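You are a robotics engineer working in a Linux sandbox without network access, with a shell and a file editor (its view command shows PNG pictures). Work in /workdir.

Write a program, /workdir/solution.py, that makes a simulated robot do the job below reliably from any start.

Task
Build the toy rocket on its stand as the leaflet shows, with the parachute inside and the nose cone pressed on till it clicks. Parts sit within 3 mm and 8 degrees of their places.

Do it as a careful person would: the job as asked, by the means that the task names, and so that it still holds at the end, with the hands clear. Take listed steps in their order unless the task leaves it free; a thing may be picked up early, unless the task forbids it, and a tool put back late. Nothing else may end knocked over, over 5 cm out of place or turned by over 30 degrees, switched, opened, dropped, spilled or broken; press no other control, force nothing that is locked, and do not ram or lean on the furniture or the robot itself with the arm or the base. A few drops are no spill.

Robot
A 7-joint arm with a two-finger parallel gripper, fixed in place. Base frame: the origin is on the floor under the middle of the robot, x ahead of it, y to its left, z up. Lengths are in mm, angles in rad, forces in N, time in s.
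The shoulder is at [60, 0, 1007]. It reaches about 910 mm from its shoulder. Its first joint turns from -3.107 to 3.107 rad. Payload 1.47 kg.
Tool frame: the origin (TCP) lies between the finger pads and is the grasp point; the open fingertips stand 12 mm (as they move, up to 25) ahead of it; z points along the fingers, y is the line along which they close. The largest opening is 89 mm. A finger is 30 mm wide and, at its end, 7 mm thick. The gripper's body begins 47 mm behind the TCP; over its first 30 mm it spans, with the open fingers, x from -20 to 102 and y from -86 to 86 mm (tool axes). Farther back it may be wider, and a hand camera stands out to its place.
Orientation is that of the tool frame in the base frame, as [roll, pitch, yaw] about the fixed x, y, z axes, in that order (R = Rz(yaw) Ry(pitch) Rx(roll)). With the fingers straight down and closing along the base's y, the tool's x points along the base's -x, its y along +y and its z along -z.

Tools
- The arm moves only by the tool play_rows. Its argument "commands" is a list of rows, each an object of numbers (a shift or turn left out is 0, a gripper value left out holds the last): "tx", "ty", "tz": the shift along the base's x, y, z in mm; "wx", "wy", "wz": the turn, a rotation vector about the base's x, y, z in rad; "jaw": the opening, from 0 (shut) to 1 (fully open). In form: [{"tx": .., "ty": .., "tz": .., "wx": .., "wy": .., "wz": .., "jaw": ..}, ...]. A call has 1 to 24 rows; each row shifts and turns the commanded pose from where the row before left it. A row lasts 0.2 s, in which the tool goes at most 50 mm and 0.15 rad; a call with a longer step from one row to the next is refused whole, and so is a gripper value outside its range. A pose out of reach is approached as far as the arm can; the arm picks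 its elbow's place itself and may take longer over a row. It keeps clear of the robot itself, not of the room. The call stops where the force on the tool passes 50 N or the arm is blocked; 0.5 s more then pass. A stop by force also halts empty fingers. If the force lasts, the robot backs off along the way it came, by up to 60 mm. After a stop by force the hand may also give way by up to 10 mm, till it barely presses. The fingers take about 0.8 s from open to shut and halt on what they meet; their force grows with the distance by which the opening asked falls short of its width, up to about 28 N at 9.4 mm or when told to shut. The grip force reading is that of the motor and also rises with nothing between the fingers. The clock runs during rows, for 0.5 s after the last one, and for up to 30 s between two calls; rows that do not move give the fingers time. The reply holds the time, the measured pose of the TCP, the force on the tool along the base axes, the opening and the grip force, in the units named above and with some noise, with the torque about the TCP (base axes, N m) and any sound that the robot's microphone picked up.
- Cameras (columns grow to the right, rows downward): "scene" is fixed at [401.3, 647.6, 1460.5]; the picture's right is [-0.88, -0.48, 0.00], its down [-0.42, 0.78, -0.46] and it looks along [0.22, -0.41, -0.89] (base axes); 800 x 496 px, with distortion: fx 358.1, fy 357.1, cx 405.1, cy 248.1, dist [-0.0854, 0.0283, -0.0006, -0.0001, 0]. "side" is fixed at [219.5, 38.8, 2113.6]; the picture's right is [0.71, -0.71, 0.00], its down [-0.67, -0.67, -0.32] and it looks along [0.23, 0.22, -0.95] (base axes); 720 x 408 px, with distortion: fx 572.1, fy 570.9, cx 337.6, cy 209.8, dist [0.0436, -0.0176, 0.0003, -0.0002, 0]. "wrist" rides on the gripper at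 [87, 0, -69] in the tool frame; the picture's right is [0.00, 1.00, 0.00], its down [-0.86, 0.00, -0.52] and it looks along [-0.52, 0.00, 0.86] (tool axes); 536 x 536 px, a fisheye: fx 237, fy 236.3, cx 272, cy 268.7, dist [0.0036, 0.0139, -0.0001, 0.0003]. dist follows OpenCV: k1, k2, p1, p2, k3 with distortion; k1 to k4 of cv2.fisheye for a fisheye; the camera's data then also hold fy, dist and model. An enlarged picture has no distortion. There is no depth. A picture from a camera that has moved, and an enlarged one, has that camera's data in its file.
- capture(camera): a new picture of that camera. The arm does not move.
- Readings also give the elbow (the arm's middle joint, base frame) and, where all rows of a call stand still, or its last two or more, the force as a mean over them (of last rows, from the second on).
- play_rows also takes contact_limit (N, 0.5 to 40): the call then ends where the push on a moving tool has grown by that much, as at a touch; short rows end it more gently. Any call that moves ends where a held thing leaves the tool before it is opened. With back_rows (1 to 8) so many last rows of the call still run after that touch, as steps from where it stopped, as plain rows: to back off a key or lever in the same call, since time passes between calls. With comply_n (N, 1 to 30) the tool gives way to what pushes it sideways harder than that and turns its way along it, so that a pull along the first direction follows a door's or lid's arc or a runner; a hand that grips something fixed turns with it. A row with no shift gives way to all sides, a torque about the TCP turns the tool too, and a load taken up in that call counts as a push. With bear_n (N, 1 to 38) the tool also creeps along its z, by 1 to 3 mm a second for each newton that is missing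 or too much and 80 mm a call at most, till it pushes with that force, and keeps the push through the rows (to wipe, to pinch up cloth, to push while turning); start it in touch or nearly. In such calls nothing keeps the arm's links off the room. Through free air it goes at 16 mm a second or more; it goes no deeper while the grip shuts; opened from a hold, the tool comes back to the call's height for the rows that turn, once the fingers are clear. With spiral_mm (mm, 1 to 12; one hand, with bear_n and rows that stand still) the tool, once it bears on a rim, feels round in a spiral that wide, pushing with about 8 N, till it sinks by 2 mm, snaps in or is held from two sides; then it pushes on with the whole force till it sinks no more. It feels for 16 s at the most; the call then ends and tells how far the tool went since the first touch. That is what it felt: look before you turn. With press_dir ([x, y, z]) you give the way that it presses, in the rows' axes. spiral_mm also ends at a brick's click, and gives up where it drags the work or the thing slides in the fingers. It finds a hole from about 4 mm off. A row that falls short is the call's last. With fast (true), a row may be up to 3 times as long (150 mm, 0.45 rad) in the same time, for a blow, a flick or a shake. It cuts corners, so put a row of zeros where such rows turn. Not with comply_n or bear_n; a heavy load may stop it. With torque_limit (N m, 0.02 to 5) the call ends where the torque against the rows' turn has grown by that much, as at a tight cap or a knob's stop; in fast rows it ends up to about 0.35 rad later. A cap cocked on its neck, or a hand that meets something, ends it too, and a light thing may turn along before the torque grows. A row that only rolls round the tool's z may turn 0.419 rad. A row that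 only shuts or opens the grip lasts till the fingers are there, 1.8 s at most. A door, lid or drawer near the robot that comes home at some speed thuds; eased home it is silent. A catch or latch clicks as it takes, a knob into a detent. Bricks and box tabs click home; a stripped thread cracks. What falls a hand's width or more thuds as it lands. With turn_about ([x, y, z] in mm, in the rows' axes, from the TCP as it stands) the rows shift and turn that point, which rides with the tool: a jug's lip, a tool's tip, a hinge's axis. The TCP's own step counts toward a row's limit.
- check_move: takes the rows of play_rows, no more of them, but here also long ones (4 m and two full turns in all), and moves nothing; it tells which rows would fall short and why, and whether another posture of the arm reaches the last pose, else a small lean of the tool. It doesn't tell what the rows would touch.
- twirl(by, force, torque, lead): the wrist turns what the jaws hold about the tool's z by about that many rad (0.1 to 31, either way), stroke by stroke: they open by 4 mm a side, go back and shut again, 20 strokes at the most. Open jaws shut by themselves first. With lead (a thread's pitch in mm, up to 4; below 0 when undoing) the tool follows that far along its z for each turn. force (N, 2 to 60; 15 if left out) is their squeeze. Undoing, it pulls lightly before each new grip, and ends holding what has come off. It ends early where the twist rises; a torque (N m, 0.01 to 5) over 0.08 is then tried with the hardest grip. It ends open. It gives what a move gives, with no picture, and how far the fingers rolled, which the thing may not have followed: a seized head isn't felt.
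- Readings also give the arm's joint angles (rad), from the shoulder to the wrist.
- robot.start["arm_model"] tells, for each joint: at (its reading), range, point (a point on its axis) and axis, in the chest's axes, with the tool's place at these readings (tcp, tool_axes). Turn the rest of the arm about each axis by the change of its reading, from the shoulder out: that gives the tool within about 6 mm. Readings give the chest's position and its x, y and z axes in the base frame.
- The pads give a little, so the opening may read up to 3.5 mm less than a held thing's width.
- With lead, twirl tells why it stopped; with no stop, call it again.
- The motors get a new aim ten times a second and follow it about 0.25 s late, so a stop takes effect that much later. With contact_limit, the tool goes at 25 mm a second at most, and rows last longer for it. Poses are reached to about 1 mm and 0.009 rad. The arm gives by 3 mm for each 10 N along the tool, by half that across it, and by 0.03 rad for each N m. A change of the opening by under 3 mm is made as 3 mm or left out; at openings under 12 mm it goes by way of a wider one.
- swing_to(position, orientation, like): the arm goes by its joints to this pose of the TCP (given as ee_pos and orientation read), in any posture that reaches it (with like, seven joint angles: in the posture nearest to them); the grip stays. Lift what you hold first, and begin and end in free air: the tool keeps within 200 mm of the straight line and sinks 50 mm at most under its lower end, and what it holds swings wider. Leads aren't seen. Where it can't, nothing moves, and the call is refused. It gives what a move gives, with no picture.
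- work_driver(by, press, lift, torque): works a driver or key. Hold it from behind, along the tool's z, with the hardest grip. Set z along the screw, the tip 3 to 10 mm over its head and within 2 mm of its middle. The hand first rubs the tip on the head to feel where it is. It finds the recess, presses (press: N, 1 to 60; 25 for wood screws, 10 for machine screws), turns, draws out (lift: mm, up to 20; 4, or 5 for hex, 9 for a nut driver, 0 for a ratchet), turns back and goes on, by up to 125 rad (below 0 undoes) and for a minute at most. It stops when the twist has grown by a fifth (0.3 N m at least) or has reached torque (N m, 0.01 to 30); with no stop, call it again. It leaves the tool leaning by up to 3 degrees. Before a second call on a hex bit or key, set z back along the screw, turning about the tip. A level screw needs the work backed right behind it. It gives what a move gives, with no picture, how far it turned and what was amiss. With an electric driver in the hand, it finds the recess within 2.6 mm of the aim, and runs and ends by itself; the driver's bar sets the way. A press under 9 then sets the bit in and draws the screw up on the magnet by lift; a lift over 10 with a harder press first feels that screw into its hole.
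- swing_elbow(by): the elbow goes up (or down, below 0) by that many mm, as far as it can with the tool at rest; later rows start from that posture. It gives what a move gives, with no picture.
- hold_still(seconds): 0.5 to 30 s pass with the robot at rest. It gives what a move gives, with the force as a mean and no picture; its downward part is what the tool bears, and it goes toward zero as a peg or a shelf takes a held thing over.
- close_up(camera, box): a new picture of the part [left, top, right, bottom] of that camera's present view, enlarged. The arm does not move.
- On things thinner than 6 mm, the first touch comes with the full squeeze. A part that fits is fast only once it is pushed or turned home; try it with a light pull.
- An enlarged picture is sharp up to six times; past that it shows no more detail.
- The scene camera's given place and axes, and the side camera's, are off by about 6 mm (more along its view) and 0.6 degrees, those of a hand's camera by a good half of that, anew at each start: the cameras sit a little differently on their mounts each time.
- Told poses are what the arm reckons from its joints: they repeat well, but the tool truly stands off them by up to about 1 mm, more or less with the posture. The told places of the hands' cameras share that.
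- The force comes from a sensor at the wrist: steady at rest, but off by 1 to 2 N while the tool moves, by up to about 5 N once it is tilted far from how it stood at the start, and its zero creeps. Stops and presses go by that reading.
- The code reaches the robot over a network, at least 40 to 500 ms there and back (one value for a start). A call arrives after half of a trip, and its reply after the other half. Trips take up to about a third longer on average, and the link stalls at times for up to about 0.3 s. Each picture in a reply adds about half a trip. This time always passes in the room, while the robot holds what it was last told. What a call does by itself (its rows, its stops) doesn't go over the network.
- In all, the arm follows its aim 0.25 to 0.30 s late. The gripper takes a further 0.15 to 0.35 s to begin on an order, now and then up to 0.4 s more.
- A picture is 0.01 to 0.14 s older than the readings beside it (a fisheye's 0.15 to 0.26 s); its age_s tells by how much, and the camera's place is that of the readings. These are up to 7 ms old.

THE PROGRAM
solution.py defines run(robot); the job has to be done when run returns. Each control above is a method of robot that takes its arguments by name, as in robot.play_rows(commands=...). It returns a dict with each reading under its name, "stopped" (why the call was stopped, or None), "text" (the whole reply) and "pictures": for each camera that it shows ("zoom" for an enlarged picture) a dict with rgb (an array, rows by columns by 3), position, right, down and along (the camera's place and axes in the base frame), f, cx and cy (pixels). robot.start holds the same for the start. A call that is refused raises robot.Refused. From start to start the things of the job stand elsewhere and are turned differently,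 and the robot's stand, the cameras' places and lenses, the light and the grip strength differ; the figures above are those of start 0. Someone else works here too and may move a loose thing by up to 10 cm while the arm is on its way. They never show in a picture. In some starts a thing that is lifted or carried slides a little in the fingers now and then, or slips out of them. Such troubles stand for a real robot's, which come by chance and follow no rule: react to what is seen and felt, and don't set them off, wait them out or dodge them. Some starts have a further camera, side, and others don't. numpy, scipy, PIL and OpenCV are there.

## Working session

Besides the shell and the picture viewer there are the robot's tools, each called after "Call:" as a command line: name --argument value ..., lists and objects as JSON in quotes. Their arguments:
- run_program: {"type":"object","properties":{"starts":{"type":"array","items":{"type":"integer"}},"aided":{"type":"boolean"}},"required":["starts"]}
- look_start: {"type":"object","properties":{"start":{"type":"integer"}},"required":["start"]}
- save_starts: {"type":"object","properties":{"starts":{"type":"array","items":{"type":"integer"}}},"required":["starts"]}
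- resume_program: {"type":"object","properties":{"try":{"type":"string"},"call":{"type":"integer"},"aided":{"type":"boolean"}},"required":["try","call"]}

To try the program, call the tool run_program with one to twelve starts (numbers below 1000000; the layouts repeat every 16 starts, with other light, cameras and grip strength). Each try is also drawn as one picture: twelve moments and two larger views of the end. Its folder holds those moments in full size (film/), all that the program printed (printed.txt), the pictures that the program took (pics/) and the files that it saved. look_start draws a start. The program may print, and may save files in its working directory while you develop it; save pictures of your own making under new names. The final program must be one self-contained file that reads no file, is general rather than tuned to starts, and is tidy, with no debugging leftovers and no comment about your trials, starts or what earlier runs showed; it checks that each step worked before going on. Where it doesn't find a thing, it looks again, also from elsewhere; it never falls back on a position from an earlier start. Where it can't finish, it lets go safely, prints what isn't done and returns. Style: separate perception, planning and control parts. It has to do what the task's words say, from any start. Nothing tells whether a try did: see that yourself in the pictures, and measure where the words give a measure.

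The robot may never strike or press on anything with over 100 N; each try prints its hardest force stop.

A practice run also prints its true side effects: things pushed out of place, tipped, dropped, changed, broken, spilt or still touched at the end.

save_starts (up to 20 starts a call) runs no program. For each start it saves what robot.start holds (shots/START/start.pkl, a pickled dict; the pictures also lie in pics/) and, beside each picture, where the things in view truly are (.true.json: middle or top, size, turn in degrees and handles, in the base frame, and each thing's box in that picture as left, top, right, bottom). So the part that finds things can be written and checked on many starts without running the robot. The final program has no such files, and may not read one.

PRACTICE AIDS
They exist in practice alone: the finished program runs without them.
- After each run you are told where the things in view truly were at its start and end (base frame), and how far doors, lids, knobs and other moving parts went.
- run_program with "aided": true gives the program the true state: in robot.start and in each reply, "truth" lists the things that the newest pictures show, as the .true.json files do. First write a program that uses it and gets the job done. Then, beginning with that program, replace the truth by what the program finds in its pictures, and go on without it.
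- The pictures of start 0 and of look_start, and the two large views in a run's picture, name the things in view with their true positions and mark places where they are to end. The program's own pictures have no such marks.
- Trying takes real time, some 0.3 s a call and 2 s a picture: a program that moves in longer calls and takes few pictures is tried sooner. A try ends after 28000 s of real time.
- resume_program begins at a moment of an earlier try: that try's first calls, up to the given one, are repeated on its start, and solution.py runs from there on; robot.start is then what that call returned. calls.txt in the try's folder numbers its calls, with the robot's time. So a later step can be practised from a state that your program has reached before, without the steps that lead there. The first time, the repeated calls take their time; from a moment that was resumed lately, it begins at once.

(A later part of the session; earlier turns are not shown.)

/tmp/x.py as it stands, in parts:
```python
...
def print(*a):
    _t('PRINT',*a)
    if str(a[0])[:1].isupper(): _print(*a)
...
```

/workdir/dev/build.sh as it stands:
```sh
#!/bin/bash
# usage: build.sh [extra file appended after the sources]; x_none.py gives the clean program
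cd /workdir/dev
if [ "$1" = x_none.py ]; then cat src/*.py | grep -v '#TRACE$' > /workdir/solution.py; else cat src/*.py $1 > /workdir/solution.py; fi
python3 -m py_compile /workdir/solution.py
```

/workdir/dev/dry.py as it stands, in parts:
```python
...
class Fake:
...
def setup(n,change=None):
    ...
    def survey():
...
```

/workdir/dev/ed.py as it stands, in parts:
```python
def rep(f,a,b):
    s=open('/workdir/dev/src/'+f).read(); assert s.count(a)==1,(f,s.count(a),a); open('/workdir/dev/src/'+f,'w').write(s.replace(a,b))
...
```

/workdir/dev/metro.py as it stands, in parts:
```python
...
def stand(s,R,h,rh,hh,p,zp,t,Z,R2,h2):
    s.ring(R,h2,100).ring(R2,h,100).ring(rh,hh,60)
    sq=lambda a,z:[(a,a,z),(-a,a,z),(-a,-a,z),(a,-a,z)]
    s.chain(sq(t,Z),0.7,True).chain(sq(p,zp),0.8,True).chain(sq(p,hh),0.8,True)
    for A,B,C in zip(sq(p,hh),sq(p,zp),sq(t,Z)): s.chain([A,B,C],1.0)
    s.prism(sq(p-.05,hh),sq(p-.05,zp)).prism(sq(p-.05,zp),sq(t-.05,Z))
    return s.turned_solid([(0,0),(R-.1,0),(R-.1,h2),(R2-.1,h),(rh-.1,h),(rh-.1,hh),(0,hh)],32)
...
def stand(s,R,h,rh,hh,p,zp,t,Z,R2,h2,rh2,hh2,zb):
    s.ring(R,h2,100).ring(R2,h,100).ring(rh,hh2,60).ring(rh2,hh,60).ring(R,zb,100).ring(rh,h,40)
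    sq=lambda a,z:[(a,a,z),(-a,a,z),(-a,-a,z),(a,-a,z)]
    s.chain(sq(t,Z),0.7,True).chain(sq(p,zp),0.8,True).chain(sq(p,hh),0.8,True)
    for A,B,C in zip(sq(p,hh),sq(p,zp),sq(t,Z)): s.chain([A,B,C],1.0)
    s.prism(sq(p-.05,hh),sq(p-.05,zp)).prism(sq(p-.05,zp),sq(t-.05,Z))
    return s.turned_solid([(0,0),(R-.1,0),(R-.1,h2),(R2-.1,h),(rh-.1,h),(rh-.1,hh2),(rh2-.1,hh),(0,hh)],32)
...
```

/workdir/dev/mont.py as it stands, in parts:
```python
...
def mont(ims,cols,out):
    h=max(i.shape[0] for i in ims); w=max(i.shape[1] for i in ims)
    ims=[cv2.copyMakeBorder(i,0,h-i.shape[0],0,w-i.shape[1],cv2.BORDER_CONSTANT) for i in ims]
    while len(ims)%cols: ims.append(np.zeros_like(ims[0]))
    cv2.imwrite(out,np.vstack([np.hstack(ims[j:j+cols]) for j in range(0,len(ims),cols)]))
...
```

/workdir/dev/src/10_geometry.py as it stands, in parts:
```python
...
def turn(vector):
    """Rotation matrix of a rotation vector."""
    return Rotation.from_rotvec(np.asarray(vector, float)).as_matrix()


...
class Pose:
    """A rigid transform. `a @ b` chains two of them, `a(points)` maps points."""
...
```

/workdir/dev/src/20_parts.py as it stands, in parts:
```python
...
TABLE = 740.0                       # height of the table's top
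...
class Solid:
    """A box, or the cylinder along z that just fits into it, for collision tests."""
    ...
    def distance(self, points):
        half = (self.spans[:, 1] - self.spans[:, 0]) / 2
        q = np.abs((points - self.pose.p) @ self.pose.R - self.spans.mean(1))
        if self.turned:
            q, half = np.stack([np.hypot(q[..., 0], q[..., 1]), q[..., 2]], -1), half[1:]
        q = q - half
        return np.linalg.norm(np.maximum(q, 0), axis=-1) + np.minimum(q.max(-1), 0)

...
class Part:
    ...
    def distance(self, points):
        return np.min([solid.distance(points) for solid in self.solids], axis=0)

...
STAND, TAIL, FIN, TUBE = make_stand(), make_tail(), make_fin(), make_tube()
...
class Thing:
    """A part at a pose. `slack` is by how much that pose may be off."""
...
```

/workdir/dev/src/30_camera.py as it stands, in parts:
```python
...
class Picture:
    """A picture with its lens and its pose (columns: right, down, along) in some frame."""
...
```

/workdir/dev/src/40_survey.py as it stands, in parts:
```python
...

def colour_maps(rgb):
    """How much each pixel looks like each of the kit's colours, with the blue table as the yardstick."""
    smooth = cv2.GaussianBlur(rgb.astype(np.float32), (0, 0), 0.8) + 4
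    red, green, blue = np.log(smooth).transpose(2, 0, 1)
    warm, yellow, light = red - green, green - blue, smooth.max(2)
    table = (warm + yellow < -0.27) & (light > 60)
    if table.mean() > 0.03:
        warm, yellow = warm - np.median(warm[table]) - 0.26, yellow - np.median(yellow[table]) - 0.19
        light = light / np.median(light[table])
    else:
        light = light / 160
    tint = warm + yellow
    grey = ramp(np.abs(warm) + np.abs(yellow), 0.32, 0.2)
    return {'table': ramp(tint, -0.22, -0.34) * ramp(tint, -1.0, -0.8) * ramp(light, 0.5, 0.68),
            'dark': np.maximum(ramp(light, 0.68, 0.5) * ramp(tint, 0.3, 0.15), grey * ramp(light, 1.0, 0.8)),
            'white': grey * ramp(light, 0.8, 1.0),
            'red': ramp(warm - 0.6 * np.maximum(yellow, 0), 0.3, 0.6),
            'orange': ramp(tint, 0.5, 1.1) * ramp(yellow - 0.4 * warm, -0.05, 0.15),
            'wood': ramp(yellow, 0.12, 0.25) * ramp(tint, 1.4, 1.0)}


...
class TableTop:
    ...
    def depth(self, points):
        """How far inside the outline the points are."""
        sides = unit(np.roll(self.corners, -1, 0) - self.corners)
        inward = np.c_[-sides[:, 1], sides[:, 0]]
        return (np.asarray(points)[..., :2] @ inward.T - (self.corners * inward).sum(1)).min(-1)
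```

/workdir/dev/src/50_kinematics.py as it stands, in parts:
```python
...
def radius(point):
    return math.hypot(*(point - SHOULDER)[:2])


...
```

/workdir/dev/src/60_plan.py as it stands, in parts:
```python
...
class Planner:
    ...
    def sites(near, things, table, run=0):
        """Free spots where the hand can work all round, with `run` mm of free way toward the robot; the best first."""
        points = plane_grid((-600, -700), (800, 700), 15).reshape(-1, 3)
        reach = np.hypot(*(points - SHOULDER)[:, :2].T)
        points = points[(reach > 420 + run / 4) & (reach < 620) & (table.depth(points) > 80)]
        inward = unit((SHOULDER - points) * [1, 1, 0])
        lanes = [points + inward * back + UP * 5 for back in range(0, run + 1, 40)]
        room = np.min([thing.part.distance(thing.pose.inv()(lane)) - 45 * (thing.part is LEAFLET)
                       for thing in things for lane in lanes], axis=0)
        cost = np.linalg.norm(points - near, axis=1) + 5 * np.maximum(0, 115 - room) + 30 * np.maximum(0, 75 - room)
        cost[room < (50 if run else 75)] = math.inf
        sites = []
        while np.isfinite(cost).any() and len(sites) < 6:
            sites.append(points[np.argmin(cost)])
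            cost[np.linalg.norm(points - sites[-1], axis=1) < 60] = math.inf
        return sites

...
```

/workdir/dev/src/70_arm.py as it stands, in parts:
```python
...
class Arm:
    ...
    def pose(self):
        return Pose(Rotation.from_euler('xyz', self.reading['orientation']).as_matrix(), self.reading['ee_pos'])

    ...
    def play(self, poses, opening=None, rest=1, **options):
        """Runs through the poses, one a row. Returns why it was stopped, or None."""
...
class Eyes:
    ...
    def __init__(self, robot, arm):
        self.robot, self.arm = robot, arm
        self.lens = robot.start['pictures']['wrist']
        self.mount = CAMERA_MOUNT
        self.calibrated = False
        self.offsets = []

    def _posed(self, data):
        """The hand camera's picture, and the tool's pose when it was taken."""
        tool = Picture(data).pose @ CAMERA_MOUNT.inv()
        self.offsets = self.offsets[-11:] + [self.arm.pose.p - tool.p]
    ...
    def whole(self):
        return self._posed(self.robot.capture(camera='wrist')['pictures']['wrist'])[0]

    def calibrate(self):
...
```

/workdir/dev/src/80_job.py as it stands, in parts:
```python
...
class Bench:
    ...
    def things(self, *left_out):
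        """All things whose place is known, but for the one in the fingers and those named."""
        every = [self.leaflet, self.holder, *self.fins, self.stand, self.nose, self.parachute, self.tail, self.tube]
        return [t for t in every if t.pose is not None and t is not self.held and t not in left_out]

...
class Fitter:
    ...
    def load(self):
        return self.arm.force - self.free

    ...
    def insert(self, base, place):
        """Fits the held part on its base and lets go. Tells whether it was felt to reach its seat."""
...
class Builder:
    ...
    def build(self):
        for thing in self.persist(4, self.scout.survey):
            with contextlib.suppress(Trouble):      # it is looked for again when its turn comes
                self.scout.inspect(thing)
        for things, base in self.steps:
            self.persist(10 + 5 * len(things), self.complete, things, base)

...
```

```bash
cd /workdir; python3 - <<'E'
import json,glob,os,cv2,sys,numpy as np
sys.path.insert(0,'dev'); from mont import mont
ims=[]
for n in (143,148,154,167,172,178,183,199,214,217,222,243,259,262,266,278):
    f=glob.glob(f'runs/046_start145/pics/{n:03d}_*.png')[0]; d=json.load(open(f[:-3]+'json'))
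    im=cv2.resize(cv2.imread(f),(300,300),interpolation=cv2.INTER_AREA); cv2.putText(im,f"{n} {np.round(d['position']).astype(int).tolist()}",(3,14),0,0.5,(0,255,255),1); ims.append(im)
mont(ims,4,'view/m.png')
E
sed -n '143,166p;183,213p;222,258p' runs/046_start145/calls.txt | awk '{printf "%s:%d%s ",$1,$2,substr($4,1,1)}'
```

```text
143:253p 144:253c 145:280p 146:280c 147:281c 148:285p 149:288s 150:290p 151:291c 152:292p 153:294p 154:296h 155:297p 156:299p 157:300p 158:302p 159:304p 160:306p 161:308p 162:310p 163:314p 164:316p 165:317c 166:319p 183:345c 184:352p 185:356p 186:356c 187:357p 188:361p 189:362p 190:363h 191:365p 192:367p 193:368p 194:370p 195:371p 196:373p 197:374p 198:376p 199:378p 200:380p 201:382p 202:386p 203:390p 204:392p 205:392c 206:395p 207:397h 208:398p 209:400p 210:401p 211:403p 212:404p 213:406p 222:421s 223:421c 224:422c 225:425p 226:427p 227:428c 228:429p 229:432p 230:434p 231:436p 232:438p 233:440p 234:442h 235:445p 236:447p 237:449s 238:449c 239:450c 240:453p 241:453c 242:457p 243:457c 244:461s 245:461c 246:463s 247:464c 248:466s 249:467c 250:471p 251:472c 252:474s 253:475c 254:503p 255:505p 256:509s 257:511p 258:511c 
```

View /workdir/view/m.png

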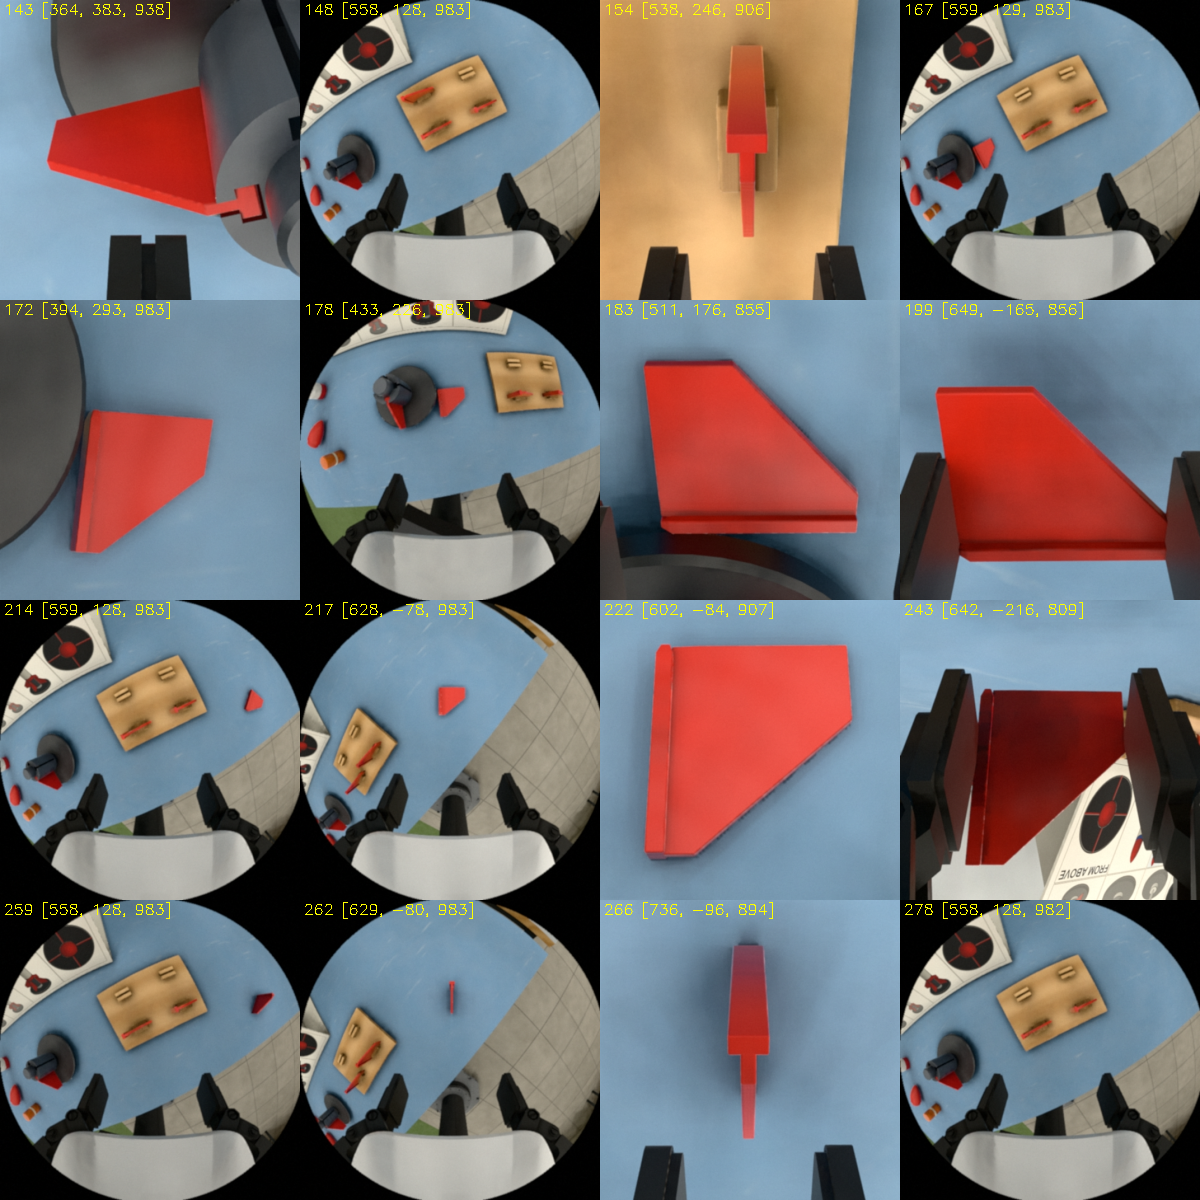

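```bash
cd /workdir/dev; sed -n '267,277p' ../runs/046_start145/calls.txt | awk '{printf "%s:%d%s ",$1,$2,substr($4,1,1)}'; echo; cat > t_edge.py <<'E'
"""how far inside the table's edge, and how high, held parts travel in the dry run: t_edge.py LAYOUTS"""
import sys
from dry import *
def watch(robot,B,rec):
    b=B.bench; play=robot.play_rows
    def play2(commands,**k):
        for r in commands:
            res=play([r],**k)
            if b.held:
                c=(robot.pose@b.offset)(b.held.part.centre); rec.setdefault((id(b.held),id(b.grip)),[b.held.part.name[:4]]).append((b.table.depth(c),c[2]-TABLE))
            if res['text']!='snap': break
        return res
    robot.play_rows=play2
def show(rec):
    o=[]
    for v in rec.values():
        a=np.array(v[1:]); o.append('%s %d>%d>%d h%d'%(v[0],a[0,0],a[:,0].min(),a[-1,0],a[:,1].max()))
    return ' | '.join(o)
if __name__=='__main__':
  for n in map(int,sys.argv[1:]):
    robot,B=setup(n); rec={}; watch(robot,B,rec); B.build(); print(n,show(rec),flush=True)
E
export OMP_NUM_THREADS=1; (timeout 500 python3 t_edge.py 0 1 2 3 4 5 6 7 > /tmp/a.txt 2>&1 & timeout 500 python3 t_edge.py 8 9 10 11 12 13 14 15 > /tmp/b.txt 2>&1; wait); cat /tmp/a.txt /tmp/b.txt | cut -c1-210
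python3 - <<'E'
from dry import *
robot,B=setup(1); B.scout.survey(); b=B.bench
print(b.table.corners.round().tolist())
for run in (160,40): print(run,[(s[:2].tolist(),round(float(b.table.depth(s)))) for s in B.planner.sites(np.array([480,250,742.]),b.things(b.tail),b.table,run)])
E
```

```text
267:529c 268:531p 269:534p 270:536p 271:537p 272:539p 273:540p 274:542p 275:547p 276:548p 277:550p 
0 stan 278>148>148 h111 | tail 56>56>148 h165 | fin 197>115>126 h165 | fin 200>105>119 h165 | fin 133>133>177 h165 | fin 136>112>127 h165 | body 236>134>148 h187 | para 220>134>148 h248 | nose 38>38>148 h255
1 tail 204>200>217 h156 | fin 226>163>182 h165 | fin 232>211>213 h165 | fin 162>162>221 h165 | fin 169>169>253 h165 | body 286>199>217 h187 | para 152>152>217 h248 | nose 228>217>217 h303
2 tail 49>49>216 h165 | fin 320>162>180 h172 | fin 314>217>217 h166 | fin 332>214>215 h165 | fin 276>252>252 h165 | body 292>198>216 h187 | para 226>198>216 h248 | nose 108>108>216 h274
3 tail 119>119>272 h159 | fin 121>121>237 h165 | fin 129>129>271 h165 | fin 57>57>274 h165 | fin 66>66>308 h165 | body 260>254>273 h187 | para 235>235>272 h248 | nose 147>86>273 h330
4 tail 99>99>135 h158 | fin 278>117>123 h191 | fin 224>83>101 h180 | fin 232>168>168 h166 | fin 178>146>146 h165 | body 305>119>135 h187 | para 265>118>134 h248 | nose 340>127>134 h276
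5 tail 286>240>258 h221 | fin 158>158>223 h165 | fin 97>97>254 h165 | fin 130>130>263 h165 | fin 70>70>294 h165 | body 304>241>258 h187 | para 339>240>258 h248 | nose 131>131>259 h326
6 tail 74>74>233 h159 | fin 296>180>198 h168 | fin 243>221>225 h169 | fin 249>241>241 h165 | fin 196>196>268 h165 | body 81>81>233 h187 | para 290>216>233 h248 | nose 280>233>233 h278
7 tail 29>29>168 h157 | fin 140>127>141 h169 | fin 76>76>144 h165 | fin 139>139>191 h165 | fin 75>75>194 h165 | body 214>152>168 h187 | para 59>59>168 h248 | nose 338>168>168 h311
8 tail 162>162>310 h160 | fin 163>163>275 h165 | fin 193>193>314 h165 | fin 103>103>307 h165 | fin 133>133>346 h165 | body 349>293>310 h187 | para 194>194>310 h248 | nose 135>135>310 h326
9 tail 64>64>167 h161 | fin 163>120>136 h165 | fin 185>138>148 h165 | fin 102>102>185 h165 | fin 124>124>197 h165 | body 144>144>166 h187 | para 303>149>166 h248 | nose 198>167>167 h273
10 tail 92>92>162 h156 | fin 299>111>129 h169 | fin 324>144>150 h169 | fin 239>174>174 h165 | fin 264>196>196 h165 | body 211>144>162 h187 | para 159>144>162 h248 | nose 283>162>162 h254
11 tail 191>116>134 h158 | fin 203>80>99 h178 | fin 139>125>128 h171 | fin 194>139>139 h165 | fin 131>131>169 h165 | body 279>117>134 h187 | para 48>48>134 h248 | nose 287>134>134 h299
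12 tail 78>78>270 h160 | fin 231>215>234 h165 | fin 168>168>267 h165 | fin 220>220>272 h165 | fin 156>156>305 h165 | body 150>149>270 h187 | para 47>47>270 h249 | nose 148>148>270 h255
13 tail 108>108>285 h158 | fin 277>232>250 h165 | fin 226>211>280 h165 | fin 226>226>291 h165 | fin 175>175>320 h165 | body 197>197>285 h187 | para 173>173>285 h248 | nose 332>244>285 h305
14 tail 237>237>321 h157 | fin 287>269>287 h165 | fin 300>300>312 h165 | fin 224>224>330 h165 | fin 236>236>339 h165 | body 68>68>321 h187 | para 338>304>321 h248 | nose 169>169>321 h255
15 tail 70>70>104 h157 | fin 209>51>69 h166 | fin 145>94>97 h174 | fin 210>111>111 h165 | fin 146>139>139 h165 | body 186>87>104 h187 | para 212>87>104 h248 | nose 275>105>105 h489
[[1240.0, 190.0], [410.0, 1020.0], [380.0, 1020.0], [140.0, 780.0], [-80.0, 550.0], [-80.0, 530.0], [110.0, 330.0], [150.0, 290.0], [750.0, -300.0], [780.0, -300.0], [1070.0, -20.0], [1220.0, 130.0], [1240.0, 160.0]]
160 [([660.0, -85.0], 90), ([90.0, 470.0], 82), ([330.0, 425.0], 222), ([75.0, 530.0], 112), ([90.0, 590.0], 95), ([615.0, -40.0], 91)]
40 [([660.0, -85.0], 90), ([360.0, 470.0], 276), ([90.0, 470.0], 82), ([300.0, 380.0], 169), ([75.0, 530.0], 112), ([90.0, 590.0], 95)]
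```

```bash
cd /workdir; python3 - <<'E'
import json,glob,os,cv2,sys,numpy as np
sys.path.insert(0,'dev'); from mont import mont
fs=[f for f in sorted(glob.glob('runs/046_start145/pics/*.png')) if int(os.path.basename(f)[:3])>375]
print(' '.join(os.path.basename(f)[:5] for f in fs))
zs=[f for f in fs if 'zoom' in f]; ims=[]
for f in zs[:28]:
    d=json.load(open(f[:-3]+'json'))
    im=cv2.resize(cv2.imread(f),(180,180),interpolation=cv2.INTER_AREA); cv2.putText(im,f"{os.path.basename(f)[:3]} {np.round(d['position']).astype(int).tolist()}",(3,14),0,0.42,(0,255,255),1); ims.append(im)
mont(ims,7,'view/m.png')
E
sed -n 1,38p dev/src/45_refine.py; sed -n 62,190p dev/src/45_refine.py
```

```text
394_z 399_z 409_z 415_w 416_z 418_w 420_w 422_w 424_w 426_w 428_z 430_z 433_w 434_z 436_w 437_z 439_w 440_z 443_w 444_z 446_w 448_w 450_w 452_w 454_w 456_w 457_z 459_w 461_z 463_w 464_z 467_w 468_z 470_w 472_w 474_w 476_w 478_w 480_z 482_z 485_w 486_z 491_z 497_w 498_z 504_z 510_w 511_z 516_z 522_w 523_z 529_z 535_w 536_z 550_w 551_z 553_w 555_z 557_z 559_w 560_z 564_w 565_z 568_w 569_z 572_w 573_z 577_w 578_z 581_w 582_z 585_w 586_z 590_w 591_z 594_w 595_z 598_w 599_z 603_w 604_z 607_w 608_z 611_w 612_z 616_w 617_z 620_w 621_z 624_w 625_z 628_w 629_z 633_w 634_z 637_w 638_z 641_w 642_z


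# ======================================================================================
# Perception: exact poses from enlarged pictures
# ======================================================================================

def convincing(part, share):
    """Whether this share of matching edges tells that a fit is right. Rough edges often match by chance."""
    return share > {FIN: 0.5, PARACHUTE: 0.7}.get(part, 0.58)


def spun(pose, angle):
    """The pose, turned about its own z."""
    return pose @ Pose.upright(0, 0, 0, angle)


def fit_resting(part, pose, picture, screens, reach, rough):
    """Fits a part that rests on something level, within `reach` mm of `pose`. If `rough`, its turn is open."""
    sightings, centre = [Sighting(part.shape, picture, screens)], pose(part.centre)
    standing = abs(pose.axis[2]) > 0.9
    guesses = [pose]
    if rough and (not standing or part.period > QUARTER):
        turns = [end + angle for end in ((0,) if standing else (0, math.pi)) for angle in np.arange(-4, 5) * 0.07]
        guesses = [pose.turned(turn(UP * angle), centre) for angle in turns]
    guesses = best_matches(sightings, guesses, reach, np.eye(3)[:2])[:2] + ([] if rough else [pose])
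    fits, twist = [], 0.15 if part.period else 1e-4
    for guess in guesses:
        if standing:
            pivot, spread = Pose(None, guess(part.centre)), [8, 8, 0.3 if part is FIN else 1, 0.004, 0.004, twist]
        else:
            across = unit(np.cross(guess.axis, UP))
            pivot = Pose(np.c_[np.cross(across, guess.axis), across, guess.axis], guess(part.centre))
            spread = [0.7, 8, 8, 0.15, 0.01, 0.01] if part is FIN else [1.5, 8, 8, 0.15, 0.04, twist]
        fit = fit_pose(sightings, guess, pivot, spread)
        if rough and part.period == QUARTER:
            spins = best_matches(sightings, [spun(fit[0], a) for a in np.arange(12) * QUARTER / 12], 0, [UP])
            fit = max((fit_pose(sightings, spin, pivot, spread) for spin in spins[:3]), key=second)
        fits.append(fit)
    way, fits = max(results, key=lambda result: sum(share for _, share in result[1]))
    return way, [pose for pose, _ in fits]


def patch_of(part, point, picture, solids):
    """The pixels of the patch of the part's colour around a point, leaving out what the solids cover."""
    scale = picture.scale(point)
    mask = (picture.colours()[part.colour] > 0.2) & ~silhouette(picture, solids, 2)
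    mask = cv2.morphologyEx(mask.astype(np.uint8), cv2.MORPH_OPEN, np.ones((5, 5)))
    _, labels, stats, _ = cv2.connectedComponentsWithStats(mask)
    mask = (labels > 0) & (stats[labels, cv2.CC_STAT_AREA] > 40 * scale ** 2)
    _, labels = cv2.connectedComponents(cv2.dilate(mask.astype(np.uint8), np.ones((int(4 * scale),) * 2)))
    pixels, labels = np.argwhere(mask)[:, ::-1], labels[mask]
    nearness = np.exp(-((pixels - picture.project(point)) ** 2).sum(1) / (30 * scale) ** 2)
    return pixels[labels == np.argmax(np.bincount(labels, nearness, 1))]


def outline_guesses(part, point, pictures, solids, count=12):
    """Poses, turned in all different ways, whose outlines match the part's patches in the pictures.

    Outlines are compared by how far they extend in each of many directions.
    """
    patches = [patch_of(part, point, picture, solids) for picture in pictures]
    if min(map(len, patches)) < 100:
        return []
    compass = np.array([heading(angle)[:2] for angle in np.arange(24) * math.pi / 12]).T
    corners = part.corners - part.centre
    wanted = np.concatenate([(patch @ compass).max(0) for patch in patches])

    def extents(points):
        return np.concatenate([(picture.project(points) @ compass).max(-2) for picture in pictures], -1)

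    def misfit(change, rotation, centre):
        return np.r_[extents(corners @ (turn(change[3:]) @ rotation).T + centre + change[:3]) - wanted, change[3:]]

    slopes = extents((point + np.eye(3))[:, None]) - extents(point[None])
    turns = Rotation.random(20000 if part is FIN else 1000, 0)
    gaps = wanted - extents(corners @ turns.inv().as_matrix() + point)
    shifts = gaps @ np.linalg.pinv(slopes)
    costs, guesses = np.abs(gaps - shifts @ slopes).sum(1), []
    for _ in range(count):
        k = int(np.argmin(costs))
        rotation, centre = turns[k].as_matrix(), point + shifts[k]
        change = least_squares(misfit, np.zeros(6), loss='cauchy', f_scale=4, x_scale=[1, 1, 1, 0.04, 0.04, 0.04],
                               max_nfev=25, args=(rotation, centre)).x
        guesses.append(Pose(turn(change[3:]) @ rotation, centre + change[:3]) @ Pose(None, -part.centre))
        near = (turns * turns[k].inv()).magnitude() < 0.3 if part is FIN else turns.apply(UP) @ rotation[:, 2] > 0.95
        costs[near] = math.inf
    return guesses


def rest_guesses(part, point, sightings):
    """For each way in which the part can rest, the poses near a point that best fit the pictures."""
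    guesses = []
    for rest, floor in itertools.product(part.rests + part.perches, FLOORS):
        yaws = [0] if rest.axis[2] > 0.9 and part is not FIN else np.arange(48) * math.pi / 24
        poses = [Pose.upright(*point[:2], floor, yaw) @ rest for yaw in yaws]
        guesses += best_matches(sightings, poses, 22, np.eye(3)[:2])[:3]
    return guesses


def rim_probes(margin):
    """Points along the rim of a fin's plate, `margin` mm outside it, as seen from its centre."""
    corners, points = np.array([(0, 0, 0), (47.5, 0, 0), (47.5, 0, 19.65), (10.45, 0, 51.2), (0, 0, 51.2)]), []
    for start, side in zip(corners, np.roll(corners, -1, 0) - corners):
        count = round(np.linalg.norm(side) / 8)
        points += [start + (k + 0.5) / count * side + margin * np.cross([0, 1, 0], unit(side)) for k in range(count)]
    return np.array(points) - FIN.centre


def plate_guesses(point, sightings, solids, count=40, step=2.0, reach=12):
    """Poses of a fin, turned in all different ways, that are red just inside the rim and not just outside it.

    This finds a fin that leans on something. The pictures are laid on a level grid, where a shift of the fin
    is the same shift in both. Red that the solids may account for counts half.
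    """
    turns, size = Rotation.random(20000, 0), 2 * reach + 1
    probes = np.vstack([rim_probes(-2.5), rim_probes(4.5)]) @ turns.inv().as_matrix()
    signs = np.repeat([1, -1], probes.shape[1] // 2).astype(np.int16)
    heights = -((FIN.corners - FIN.centre) @ turns.as_matrix()[:, 2].T).min(0)
    centres = np.array([point * [1, 1, 0] + UP * (floor + heights[:, None]) for floor in FLOORS])
    grid = plane_grid(point[:2] - 110, point[:2] + 110, step) + UP * 20
    totals = np.zeros((*centres.shape[:2], size, size), np.int16)
    for picture in (sighting.picture for sighting in sightings):
        red = np.float32(picture.colours()['red'] * np.where(silhouette(picture, solids, 2), 50, 100))
        red = cv2.GaussianBlur(red, (0, 0), picture.scale(point))
        flat = cv2.remap(red, np.float32(picture.project(grid)), None, cv2.INTER_LINEAR, borderValue=30)
        windows = np.lib.stride_tricks.sliding_window_view(flat.astype(np.int16), (size, size))
        for probe, sign in zip(probes.transpose(1, 0, 2), signs):
            rays, corner = centres + probe - picture.pose.p, grid[0, 0] - picture.pose.p
            cells = np.round((rays[..., :2] * corner[2] / rays[..., 2:] - corner[:2]) / step).astype(int)
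            columns, rows = np.moveaxis(np.clip(cells - reach, 0, len(windows) - 1), -1, 0)
            totals += sign * windows[rows, columns]
    scores, guesses = totals.max((2, 3)), []
    for _ in range(count):
        floor, k = np.unravel_index(np.argmax(scores), scores.shape)
        row, column = np.unravel_index(np.argmax(totals[floor, k]), (size, size))
        pivot = Pose(turns[k].as_matrix(), centres[floor, k] + step * np.array([column - reach, row - reach, 0]))
        guesses.append(fit_pose(sightings, pivot @ Pose(None, -FIN.centre), pivot, [6] * 3 + [0.15] * 3, (24, 18))[0])
        scores[:, (turns * turns[k].inv()).magnitude() < 0.3] = scores.min()
    return guesses


def fit_fallen(part, pose, sightings, solids):
    """Fits a part that lies anyhow near `pose`, in two pictures. The solids are those of things that look like it."""
    def possible(fit):
        corners = fit[0](part.corners)
        outside = np.all([solid.distance(corners) > 1.5 for solid in solids], axis=0)
        return corners[:, 2].min() > TABLE - 8 and outside.mean() > 0.25

    picture, centre = sightings[0].picture, pose(part.centre)
    guesses = outline_guesses(part, centre, [sighting.picture for sighting in sightings], solids)
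    guesses += rest_guesses(part, centre, sightings)
    if part is FIN:
        guesses += plate_guesses(centre, sightings, solids)
    else:
        pose = fit_resting(part, pose, picture, [sightings[0].screens], 14, True)[0]
        ray = picture.pose.p - pose(part.centre)
        guesses += [pose.shifted(ray / ray[2] * height) for height in (0, 7, 14)]
    fits = []
    for guess in guesses:
        if part.period == QUARTER:
            guess = best_matches(sightings, [spun(guess, a) for a in np.arange(12) * QUARTER / 12], 0, [UP])[0]
        fits.append(fit_pose(sightings, guess, Pose(guess.R, guess(part.centre)),
                             [6, 6, 6, 0.15, 0.15, 0.15 if part.period else 1e-4], (12, 9, 6, 4, 3, 2.5, 2, 2)))
    fits = list(filter(possible, fits)) or [(pose, 0.0)]
    covers = np.array([sum(s.cover(pose, 'red') for s in sightings) * (part.colour == 'red') for pose, _ in fits])
    best = np.argmax([share for _, share in fits] + 0.8 * covers / max(covers.max(), 1000))
    return fits[best] if part.colour != 'red' or covers[best] > 4000 else (pose, 0.0)
```

View /workdir/view/m.png

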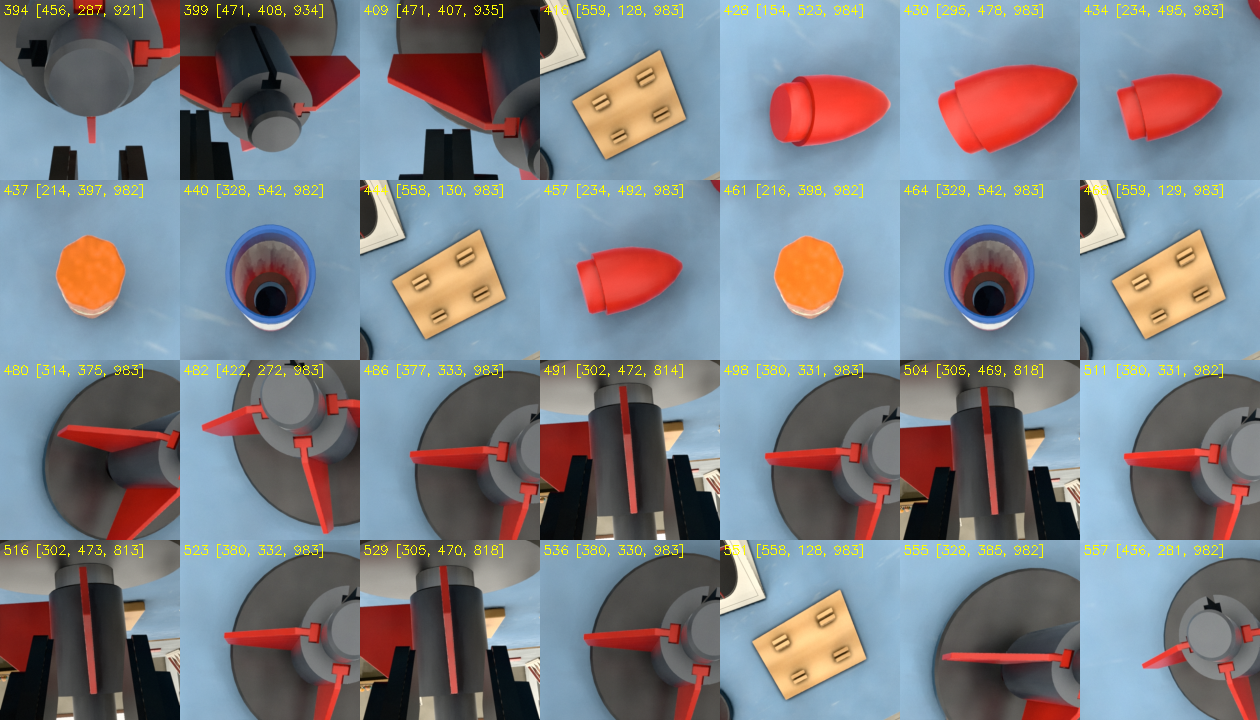

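```bash
cd /workdir/dev; cat t_lean.py | cut -c1-220; python3 - <<'E'
import sys; sys.path.insert(0,'/workdir/dev')
from ed import *
rep('40_survey.py','''def colour_maps(rgb):
''','''def colour_cast(picture):
    """How strongly red, green and blue come out, told by the hand's bluish white body at the picture's foot."""
    (left, top), (right, bottom) = (picture.centre + picture.focal * [(-0.33, 0.8), (0.33, 0.97)]).astype(int)
    cast = (np.median(picture.rgb[top:bottom, left:right], axis=(0, 1)) + 4) / [0.97, 1, 1.02]
    return cast / cast.mean()


def colour_maps(rgb):
''')
rep('70_arm.py','''        self.offsets = []

    def _posed(self, data):
        """The hand camera's picture, and the tool's pose when it was taken."""
''','''        self.offsets, self.casts = [], [colour_cast(Picture(self.lens))]

    def _posed(self, data):
        """The hand camera's picture, freed of its colour cast, and the tool's pose when it was taken."""
        data = dict(data, rgb=np.float32(data['rgb'] / np.median(self.casts, axis=0)))
''')
rep('70_arm.py','''        return self._posed(self.robot.capture(camera='wrist')['pictures']['wrist'])[0]
''','''        data = self.robot.capture(camera='wrist')['pictures']['wrist']
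        self.casts.append(colour_cast(Picture(data)))
        return self._posed(data)[0]
''')
rep('60_plan.py','''        cost[room < (50 if run else 75)] = math.inf
''','''        cost += 3 * np.maximum(0, 170 - table.depth(points)) * (run > 0)       # a part that slips may bounce that far
        cost[room < (50 if run else 75)] = math.inf
''')
E
grep -n 'sites(' src/*.py | cut -c1-170
```

```text
from fal import *
PARTS['leaflet']=LEAFLET
def plan(run,nview,nfal,drop=()):
    v=pickle.load(open(f'/workdir/runs/{run}/o{nview:03d}.pkl','rb')); d=next(cases([f'{run}:{nfal}']))
    p,sh=fit_fallen(FIN,Pose(*d['pose']),d['S'],d['sol']); p=FIN.levelled(p)
    st=pickle.load(open('/workdir/shots/129/start.pkl','rb'))
    class Rb: start=st
    B=Builder(Rb); b=B.bench; b.table=TableTop.__new__(TableTop); b.table.corners=v['table']; fins=iter(b.fins)
    by={'leaflet':b.leaflet,'fin holder':b.holder,'stand':b.stand,'tail section':b.tail,'body tube':b.tube,'parachute':b.parachute,'nose cone':b.nose}
    for n,R,q in v['things']:
        if n=='fin' and np.linalg.norm(Pose(R,q)(FIN.centre)-p(FIN.centre))<21: continue
        t=next(fins) if n=='fin' else by[n]; t.pose=Pose(R,q); t.slack=10 if n=='leaflet' else 1
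        if n=='fin': t.base=b.tail if q[2]>765 else b.holder if abs(q[2]-752)<1 else None
    b.tail.base=b.stand; b.tail.place=FITTINGS[TAIL].places[0]
    for f in b.fins:
        if f.base is b.tail: f.place=b.tail.pose.inv()@f.pose
    f=next(fins); f.pose=p; f.slack=1; t=time.time()
    print(run,'share %.2f'%sh,p(FIN.centre).round(),[(x.part.name[:4],x.centre.round()[:2].tolist()) for x in b.things(f) if np.linalg.norm(x.centre-f.centre)<130])
    g=B.plan_picking(f,b.tail); print('  grip',g and (g.width,g.by_edges,round(math.degrees(lean_of(p@g.open)))),'%.0fs'%(time.time()-t)); t=time.time()
    print('  gap',Obstacles(b.things(f)).gap(p(FIN.skin)+4*UP),'escapes',[s.round().tolist() for s in B.planner.escapes(f,b.things(f),b.table)[:4]])
    n=B.planner.nudging(f,b.things(),b.table); print('  nudge',n and (n[0].p.round(),n[1].round()),'%.0fs'%(time.time()-t))
    return B,f
if __name__=='__main__':
    plan(sys.argv[1],int(sys.argv[2]),int(sys.argv[3]))
src/60_plan.py:373:    def sites(near, things, table, run=0):
src/80_job.py:577:        sites = (self.planner.sites(thing.centre, others, self.bench.table, 160)
src/80_job.py:578:                 or self.planner.sites(thing.centre, others, self.bench.table, 40))
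src/80_job.py:667:        sites = self.planner.sites(stand.pose.p, bench.things(stand), bench.table)
```

```bash
cd /workdir/dev; cat t_fal3.py fal.py | cut -c1-230; bash build.sh x_none.py; python3 - <<'E'
from dry import *
robot,B=setup(0); B.scout.survey(); b=B.bench
for run in (0,1): print(run,[(s[:2].tolist(),round(float(b.table.depth(s))),round(radius(s))) for s in B.planner.sites(b.stand.pose.p,b.things(b.stand),b.table,run)[:3]])
robot,B=setup(1); B.scout.survey(); b=B.bench
for run in (160,): print(run,[(s[:2].tolist(),round(float(b.table.depth(s)))) for s in B.planner.sites(np.array([480,250,742.]),b.things(b.tail),b.table,run)])
E
```

```text
import fal
from fal import *
import os
k0=int(sys.argv[1]); out={}; n=0; REC=[]; _fp=fal.fit_pose
def rec(*a,**k):
    r=_fp(*a,**k)
    if len(a)>4 and a[4][0]==12: REC.append(r)
    return r
fal.fit_pose=rec
for f in sorted(glob.glob('/workdir/runs/*/o*.pkl')):
    if os.path.getsize(f)<1.5e6: continue
    try: d=pickle.load(open(f,'rb'))
    except Exception: continue
    if d.get('kind')!='fallen' or 'solids' not in d or d['part']!='fin': continue
    n+=1
    if n%2!=k0 or ('043_start9' in f and n%6>1) or ('032_start73' in f and n%4>1): continue
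    S=[Sighting(FIN.shape,Picture(a,Pose(*c)),[s]) for a,c,s in zip(d['datas'],d['cams'],d['screens'])]
    sol=[Solid(*s[0],turned=s[1],pose=Pose(s[2],s[3])) for s in d['solids']]
    o=Pose(*d['out']); osh=_fp(S,o,o,[.01]*6,(2,))[1]; t=time.time(); REC.clear()
    p,sh=fit_fallen(FIN,Pose(*d['pose']),S,sol); t=time.time()-t
    fits=[]
    for i,(q,s_) in enumerate(REC):
        c=q(FIN.corners); outside=np.all([x.distance(c)>1.5 for x in sol],axis=0).mean()
        if s_>0.3: fits.append(dict(i=i,R=q.R,p=q.p,sh=s_,low=c[:,2].min()-TABLE,outside=outside,cov=sum(s.cover(q,'red') for s in S),n=sum(len(s.edges(q)[0]) for s in S)))
    out[f[14:-4]]=dict(old=d['out'],osh=osh,new=(p.R,p.p),sh=sh,t=t,fits=fits,dif=np.linalg.norm(p(FIN.corners)-o(FIN.corners),axis=1).max())
    pickle.dump(out,open(f'/tmp/fal3_{k0}.pkl','wb'))
import sys,cv2,glob,pickle,time,numpy as np
from mont import mont
src=''.join(open(f).read() for f in sorted(glob.glob('/workdir/dev/src/*.py'))); exec(src)
PARTS={p.name:p for p in (STAND,TAIL,FIN,TUBE,PARACHUTE,NOSE,HOLDER)}
def cases(pats):
    for pat in pats:
        run,_,n=pat.partition(':')
        for f in sorted(glob.glob(f'/workdir/runs/{run}/o{int(n):03d}.pkl' if n else f'/workdir/runs/{run}*/o*.pkl')):
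            d=pickle.load(open(f,'rb'))
            if d['kind']!='fallen': continue
            d['P']=PARTS[d['part']]; d['S']=[Sighting(d['P'].shape,Picture(a,Pose(*c)),[s]) for a,c,s in zip(d['datas'],d['cams'],d['screens'])]
            d['sol']=[Solid(*s[0],turned=s[1],pose=Pose(s[2],s[3])) for s in d['solids']]; d['name']=f.split('/')[-2].replace('_start','/')+':'+f[-7:-4]
            yield d
def draw(s,pose,tag,size=390,img=None):
    im=s.picture.rgb[:,:,::-1].copy() if img is None else img
    for u in s.edges(pose)[1]: cv2.circle(im,(int(u[0]*8),int(u[1]*8)),7,(0,255,0),-1,cv2.LINE_AA,3)
    im=cv2.resize(im,(size,size),interpolation=cv2.INTER_AREA); cv2.putText(im,tag,(4,16),0,0.5,(0,0,0),2); return im
if __name__=='__main__':
    ims=[]
    for d in cases(sys.argv[1:]):
        t=time.time(); p,sh=fit_fallen(d['P'],Pose(*d['pose']),d['S'],d['sol'])
        print(d['name'],d['part'][:4],'%.2f'%sh,p(d['P'].centre).round(1),p.R[2].round(2),'%.0fs'%(time.time()-t))
        ims+=[draw(s,p,d['name']+' %.2f'%sh) for s in d['S']]
    mont(ims[:16],4,'/workdir/view/m.png')
0 [([195.0, 605.0], 148, 620), ([210.0, 530.0], 106, 551), ([240.0, 470.0], 85, 503)]
1 [([195.0, 605.0], 148, 620), ([465.0, 365.0], 170, 545), ([525.0, 320.0], 180, 564)]
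160 [([330.0, 425.0], 222), ([90.0, 545.0], 126), ([360.0, 485.0], 286), ([660.0, -85.0], 90), ([90.0, 485.0], 92), ([90.0, 605.0], 85)]
```

```bash
cd /workdir/dev; python3 - <<'E'
import sys; sys.path.insert(0,'/workdir/dev')
from ed import *
rep('60_plan.py',"""table.depth(points)) * (run > 0)       # a part that slips may bounce that far""","""table.depth(points))        # a part that slips may bounce that far""")
E
ls -la /tmp/fal3_*; cat > /tmp/g.py <<'E'
import sys; sys.path.insert(0,'/workdir/dev')
from fal import *
D={}
for k in (0,1): D.update(pickle.load(open(f'/tmp/fal3_{k}.pkl','rb')))
rows=[]
for name,c in D.items():
    d=pickle.load(open(f'/workdir/runs/{name}.pkl','rb')); sol=[Solid(*s[0],turned=s[1],pose=Pose(s[2],s[3])) for s in d['solids']]
    res=[]
    for m in (1.5,3,5,7):
        fits=[f for f in c['fits'] if f['low']>-8 and np.all([x.distance(Pose(f['R'],f['p'])(FIN.corners))>m for x in sol],axis=0).mean()>0.25]
        if not fits: res.append((0,None)); continue
        cov=np.array([f['cov'] for f in fits]); b=np.argmax([f['sh'] for f in fits]+0.8*cov/max(cov.max(),1000))
        res.append((round(fits[b]['sh'],2),fits[b]['i']) if cov[b]>4000 else (0,None))
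    if len(set(res))>1: print(name,res)
print(len(D))
E
python3 /tmp/g.py | tail -20; sed -n '/def distance/,/^$/p' src/10_geometry.py; grep -n -A12 '^FIN = ' src/20_parts.py | cut -c1-150
```

```text
-rw-r--r-- 1 agent agent 2077957 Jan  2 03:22 /tmp/fal3_0.pkl
-rw-r--r-- 1 agent agent 2118798 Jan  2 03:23 /tmp/fal3_1.pkl
021_start2/o046 [(0.4, 50), (0.4, 50), (0.4, 50), (0.37, 42)]
028_start9/o040 [(0.82, 7), (0.82, 7), (0.59, 62), (0.54, 80)]
029_start5/o104 [(0.3, 62), (0.3, 62), (0.31, 1), (0.31, 1)]
029_start5/o131 [(0.34, 23), (0.3, 2), (0.3, 2), (0.3, 2)]
029_start5/o185 [(0.31, 66), (0.42, 1), (0.42, 1), (0.42, 1)]
029_start5/o213 [(0.33, 22), (0.31, 67), (0.31, 67), (0.31, 67)]
029_start5/o397 [(0.36, 22), (0.38, 1), (0.38, 1), (0.38, 1)]
029_start5/o513 [(0.31, 49), (0.31, 49), (0.31, 18), (0, None)]
029_start5/o102 [(0.33, 49), (0.33, 49), (0.33, 2), (0.33, 2)]
029_start5/o146 [(0.36, 19), (0.36, 19), (0.36, 19), (0.36, 2)]
029_start5/o170 [(0.31, 22), (0.3, 2), (0.3, 2), (0.3, 2)]
029_start5/o271 [(0.31, 60), (0.31, 60), (0.37, 1), (0.37, 1)]
029_start5/o383 [(0.32, 67), (0.32, 67), (0.32, 67), (0, None)]
029_start5/o411 [(0.32, 19), (0.32, 19), (0.32, 19), (0, None)]
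029_start5/o439 [(0.31, 23), (0.34, 2), (0.34, 2), (0.34, 2)]
029_start5/o455 [(0.3, 45), (0.3, 45), (0.31, 0), (0.31, 0)]
029_start5/o527 [(0.32, 23), (0.35, 2), (0.35, 2), (0.35, 2)]
303
```

```bash
cd /workdir/dev; cat >> /tmp/g.py <<'E'
name='028_start9/o040'; c=D[name]; d=pickle.load(open(f'/workdir/runs/{name}.pkl','rb')); sol=[Solid(*s[0],turned=s[1],pose=Pose(s[2],s[3])) for s in d['solids']]
f=[f for f in c['fits'] if f['i']==7][0]; P=Pose(f['R'],f['p']); dist=np.array([x.distance(P(FIN.corners)) for x in sol])
print('CASE',P.p.round(),P.R[2].round(2),np.sort(dist.min(0)).round(1)); print('CASE',[(sol[k].pose.p.round().tolist()) for k in set(dist.argmin(0))])
for roll,yaw in ((0,0.09),(0.06,0),(0.03,0.09)):
    Q=Pose(turn([roll,0,yaw]),(0,0,0)); own=Thing(FIN,Pose(None,(0,0,0))).solids
    print('CASE own',np.sort(np.min([x.distance(Q(FIN.corners)) for x in own],axis=0)).round(1))
E
python3 /tmp/g.py | grep -A1 CASE; python3 fal.py 028_start9:40; grep -n -B2 -A14 'FIN = ' src/20_parts.py | cut -c1-150 | head -40
```

```text
CASE [725.  21. 774.] [-0.26 -0.9  -0.36] [-1.9 -1.6 -1.3 -1.   0.   0.1  0.3  1.3  1.5  2.1  2.3  2.4  3.5  3.6
 26.3 27.1 40.7 41.2]
CASE [[710.0, 63.0, 752.0], [785.0, 31.0, 753.0]]
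CASE own [-0.6 -0.2  0.   0.   0.   0.   0.   0.   0.   0.   0.1  0.1  0.3  0.3
  0.8  0.8  3.7  3.7]
CASE own [-0.4 -0.1 -0.1 -0.  -0.  -0.  -0.   0.   0.   0.1  0.1  0.1  0.1  0.5
  0.5  0.6  2.9  2.9]
CASE own [-0.5 -0.2 -0.1 -0.1 -0.   0.   0.   0.   0.1  0.1  0.3  0.3  0.3  0.8
  0.9  1.3  3.1  3.7]
028/9:040 fin 0.82 [756.6  24.4 758.6] [-0.26 -0.9  -0.36] 26s
```

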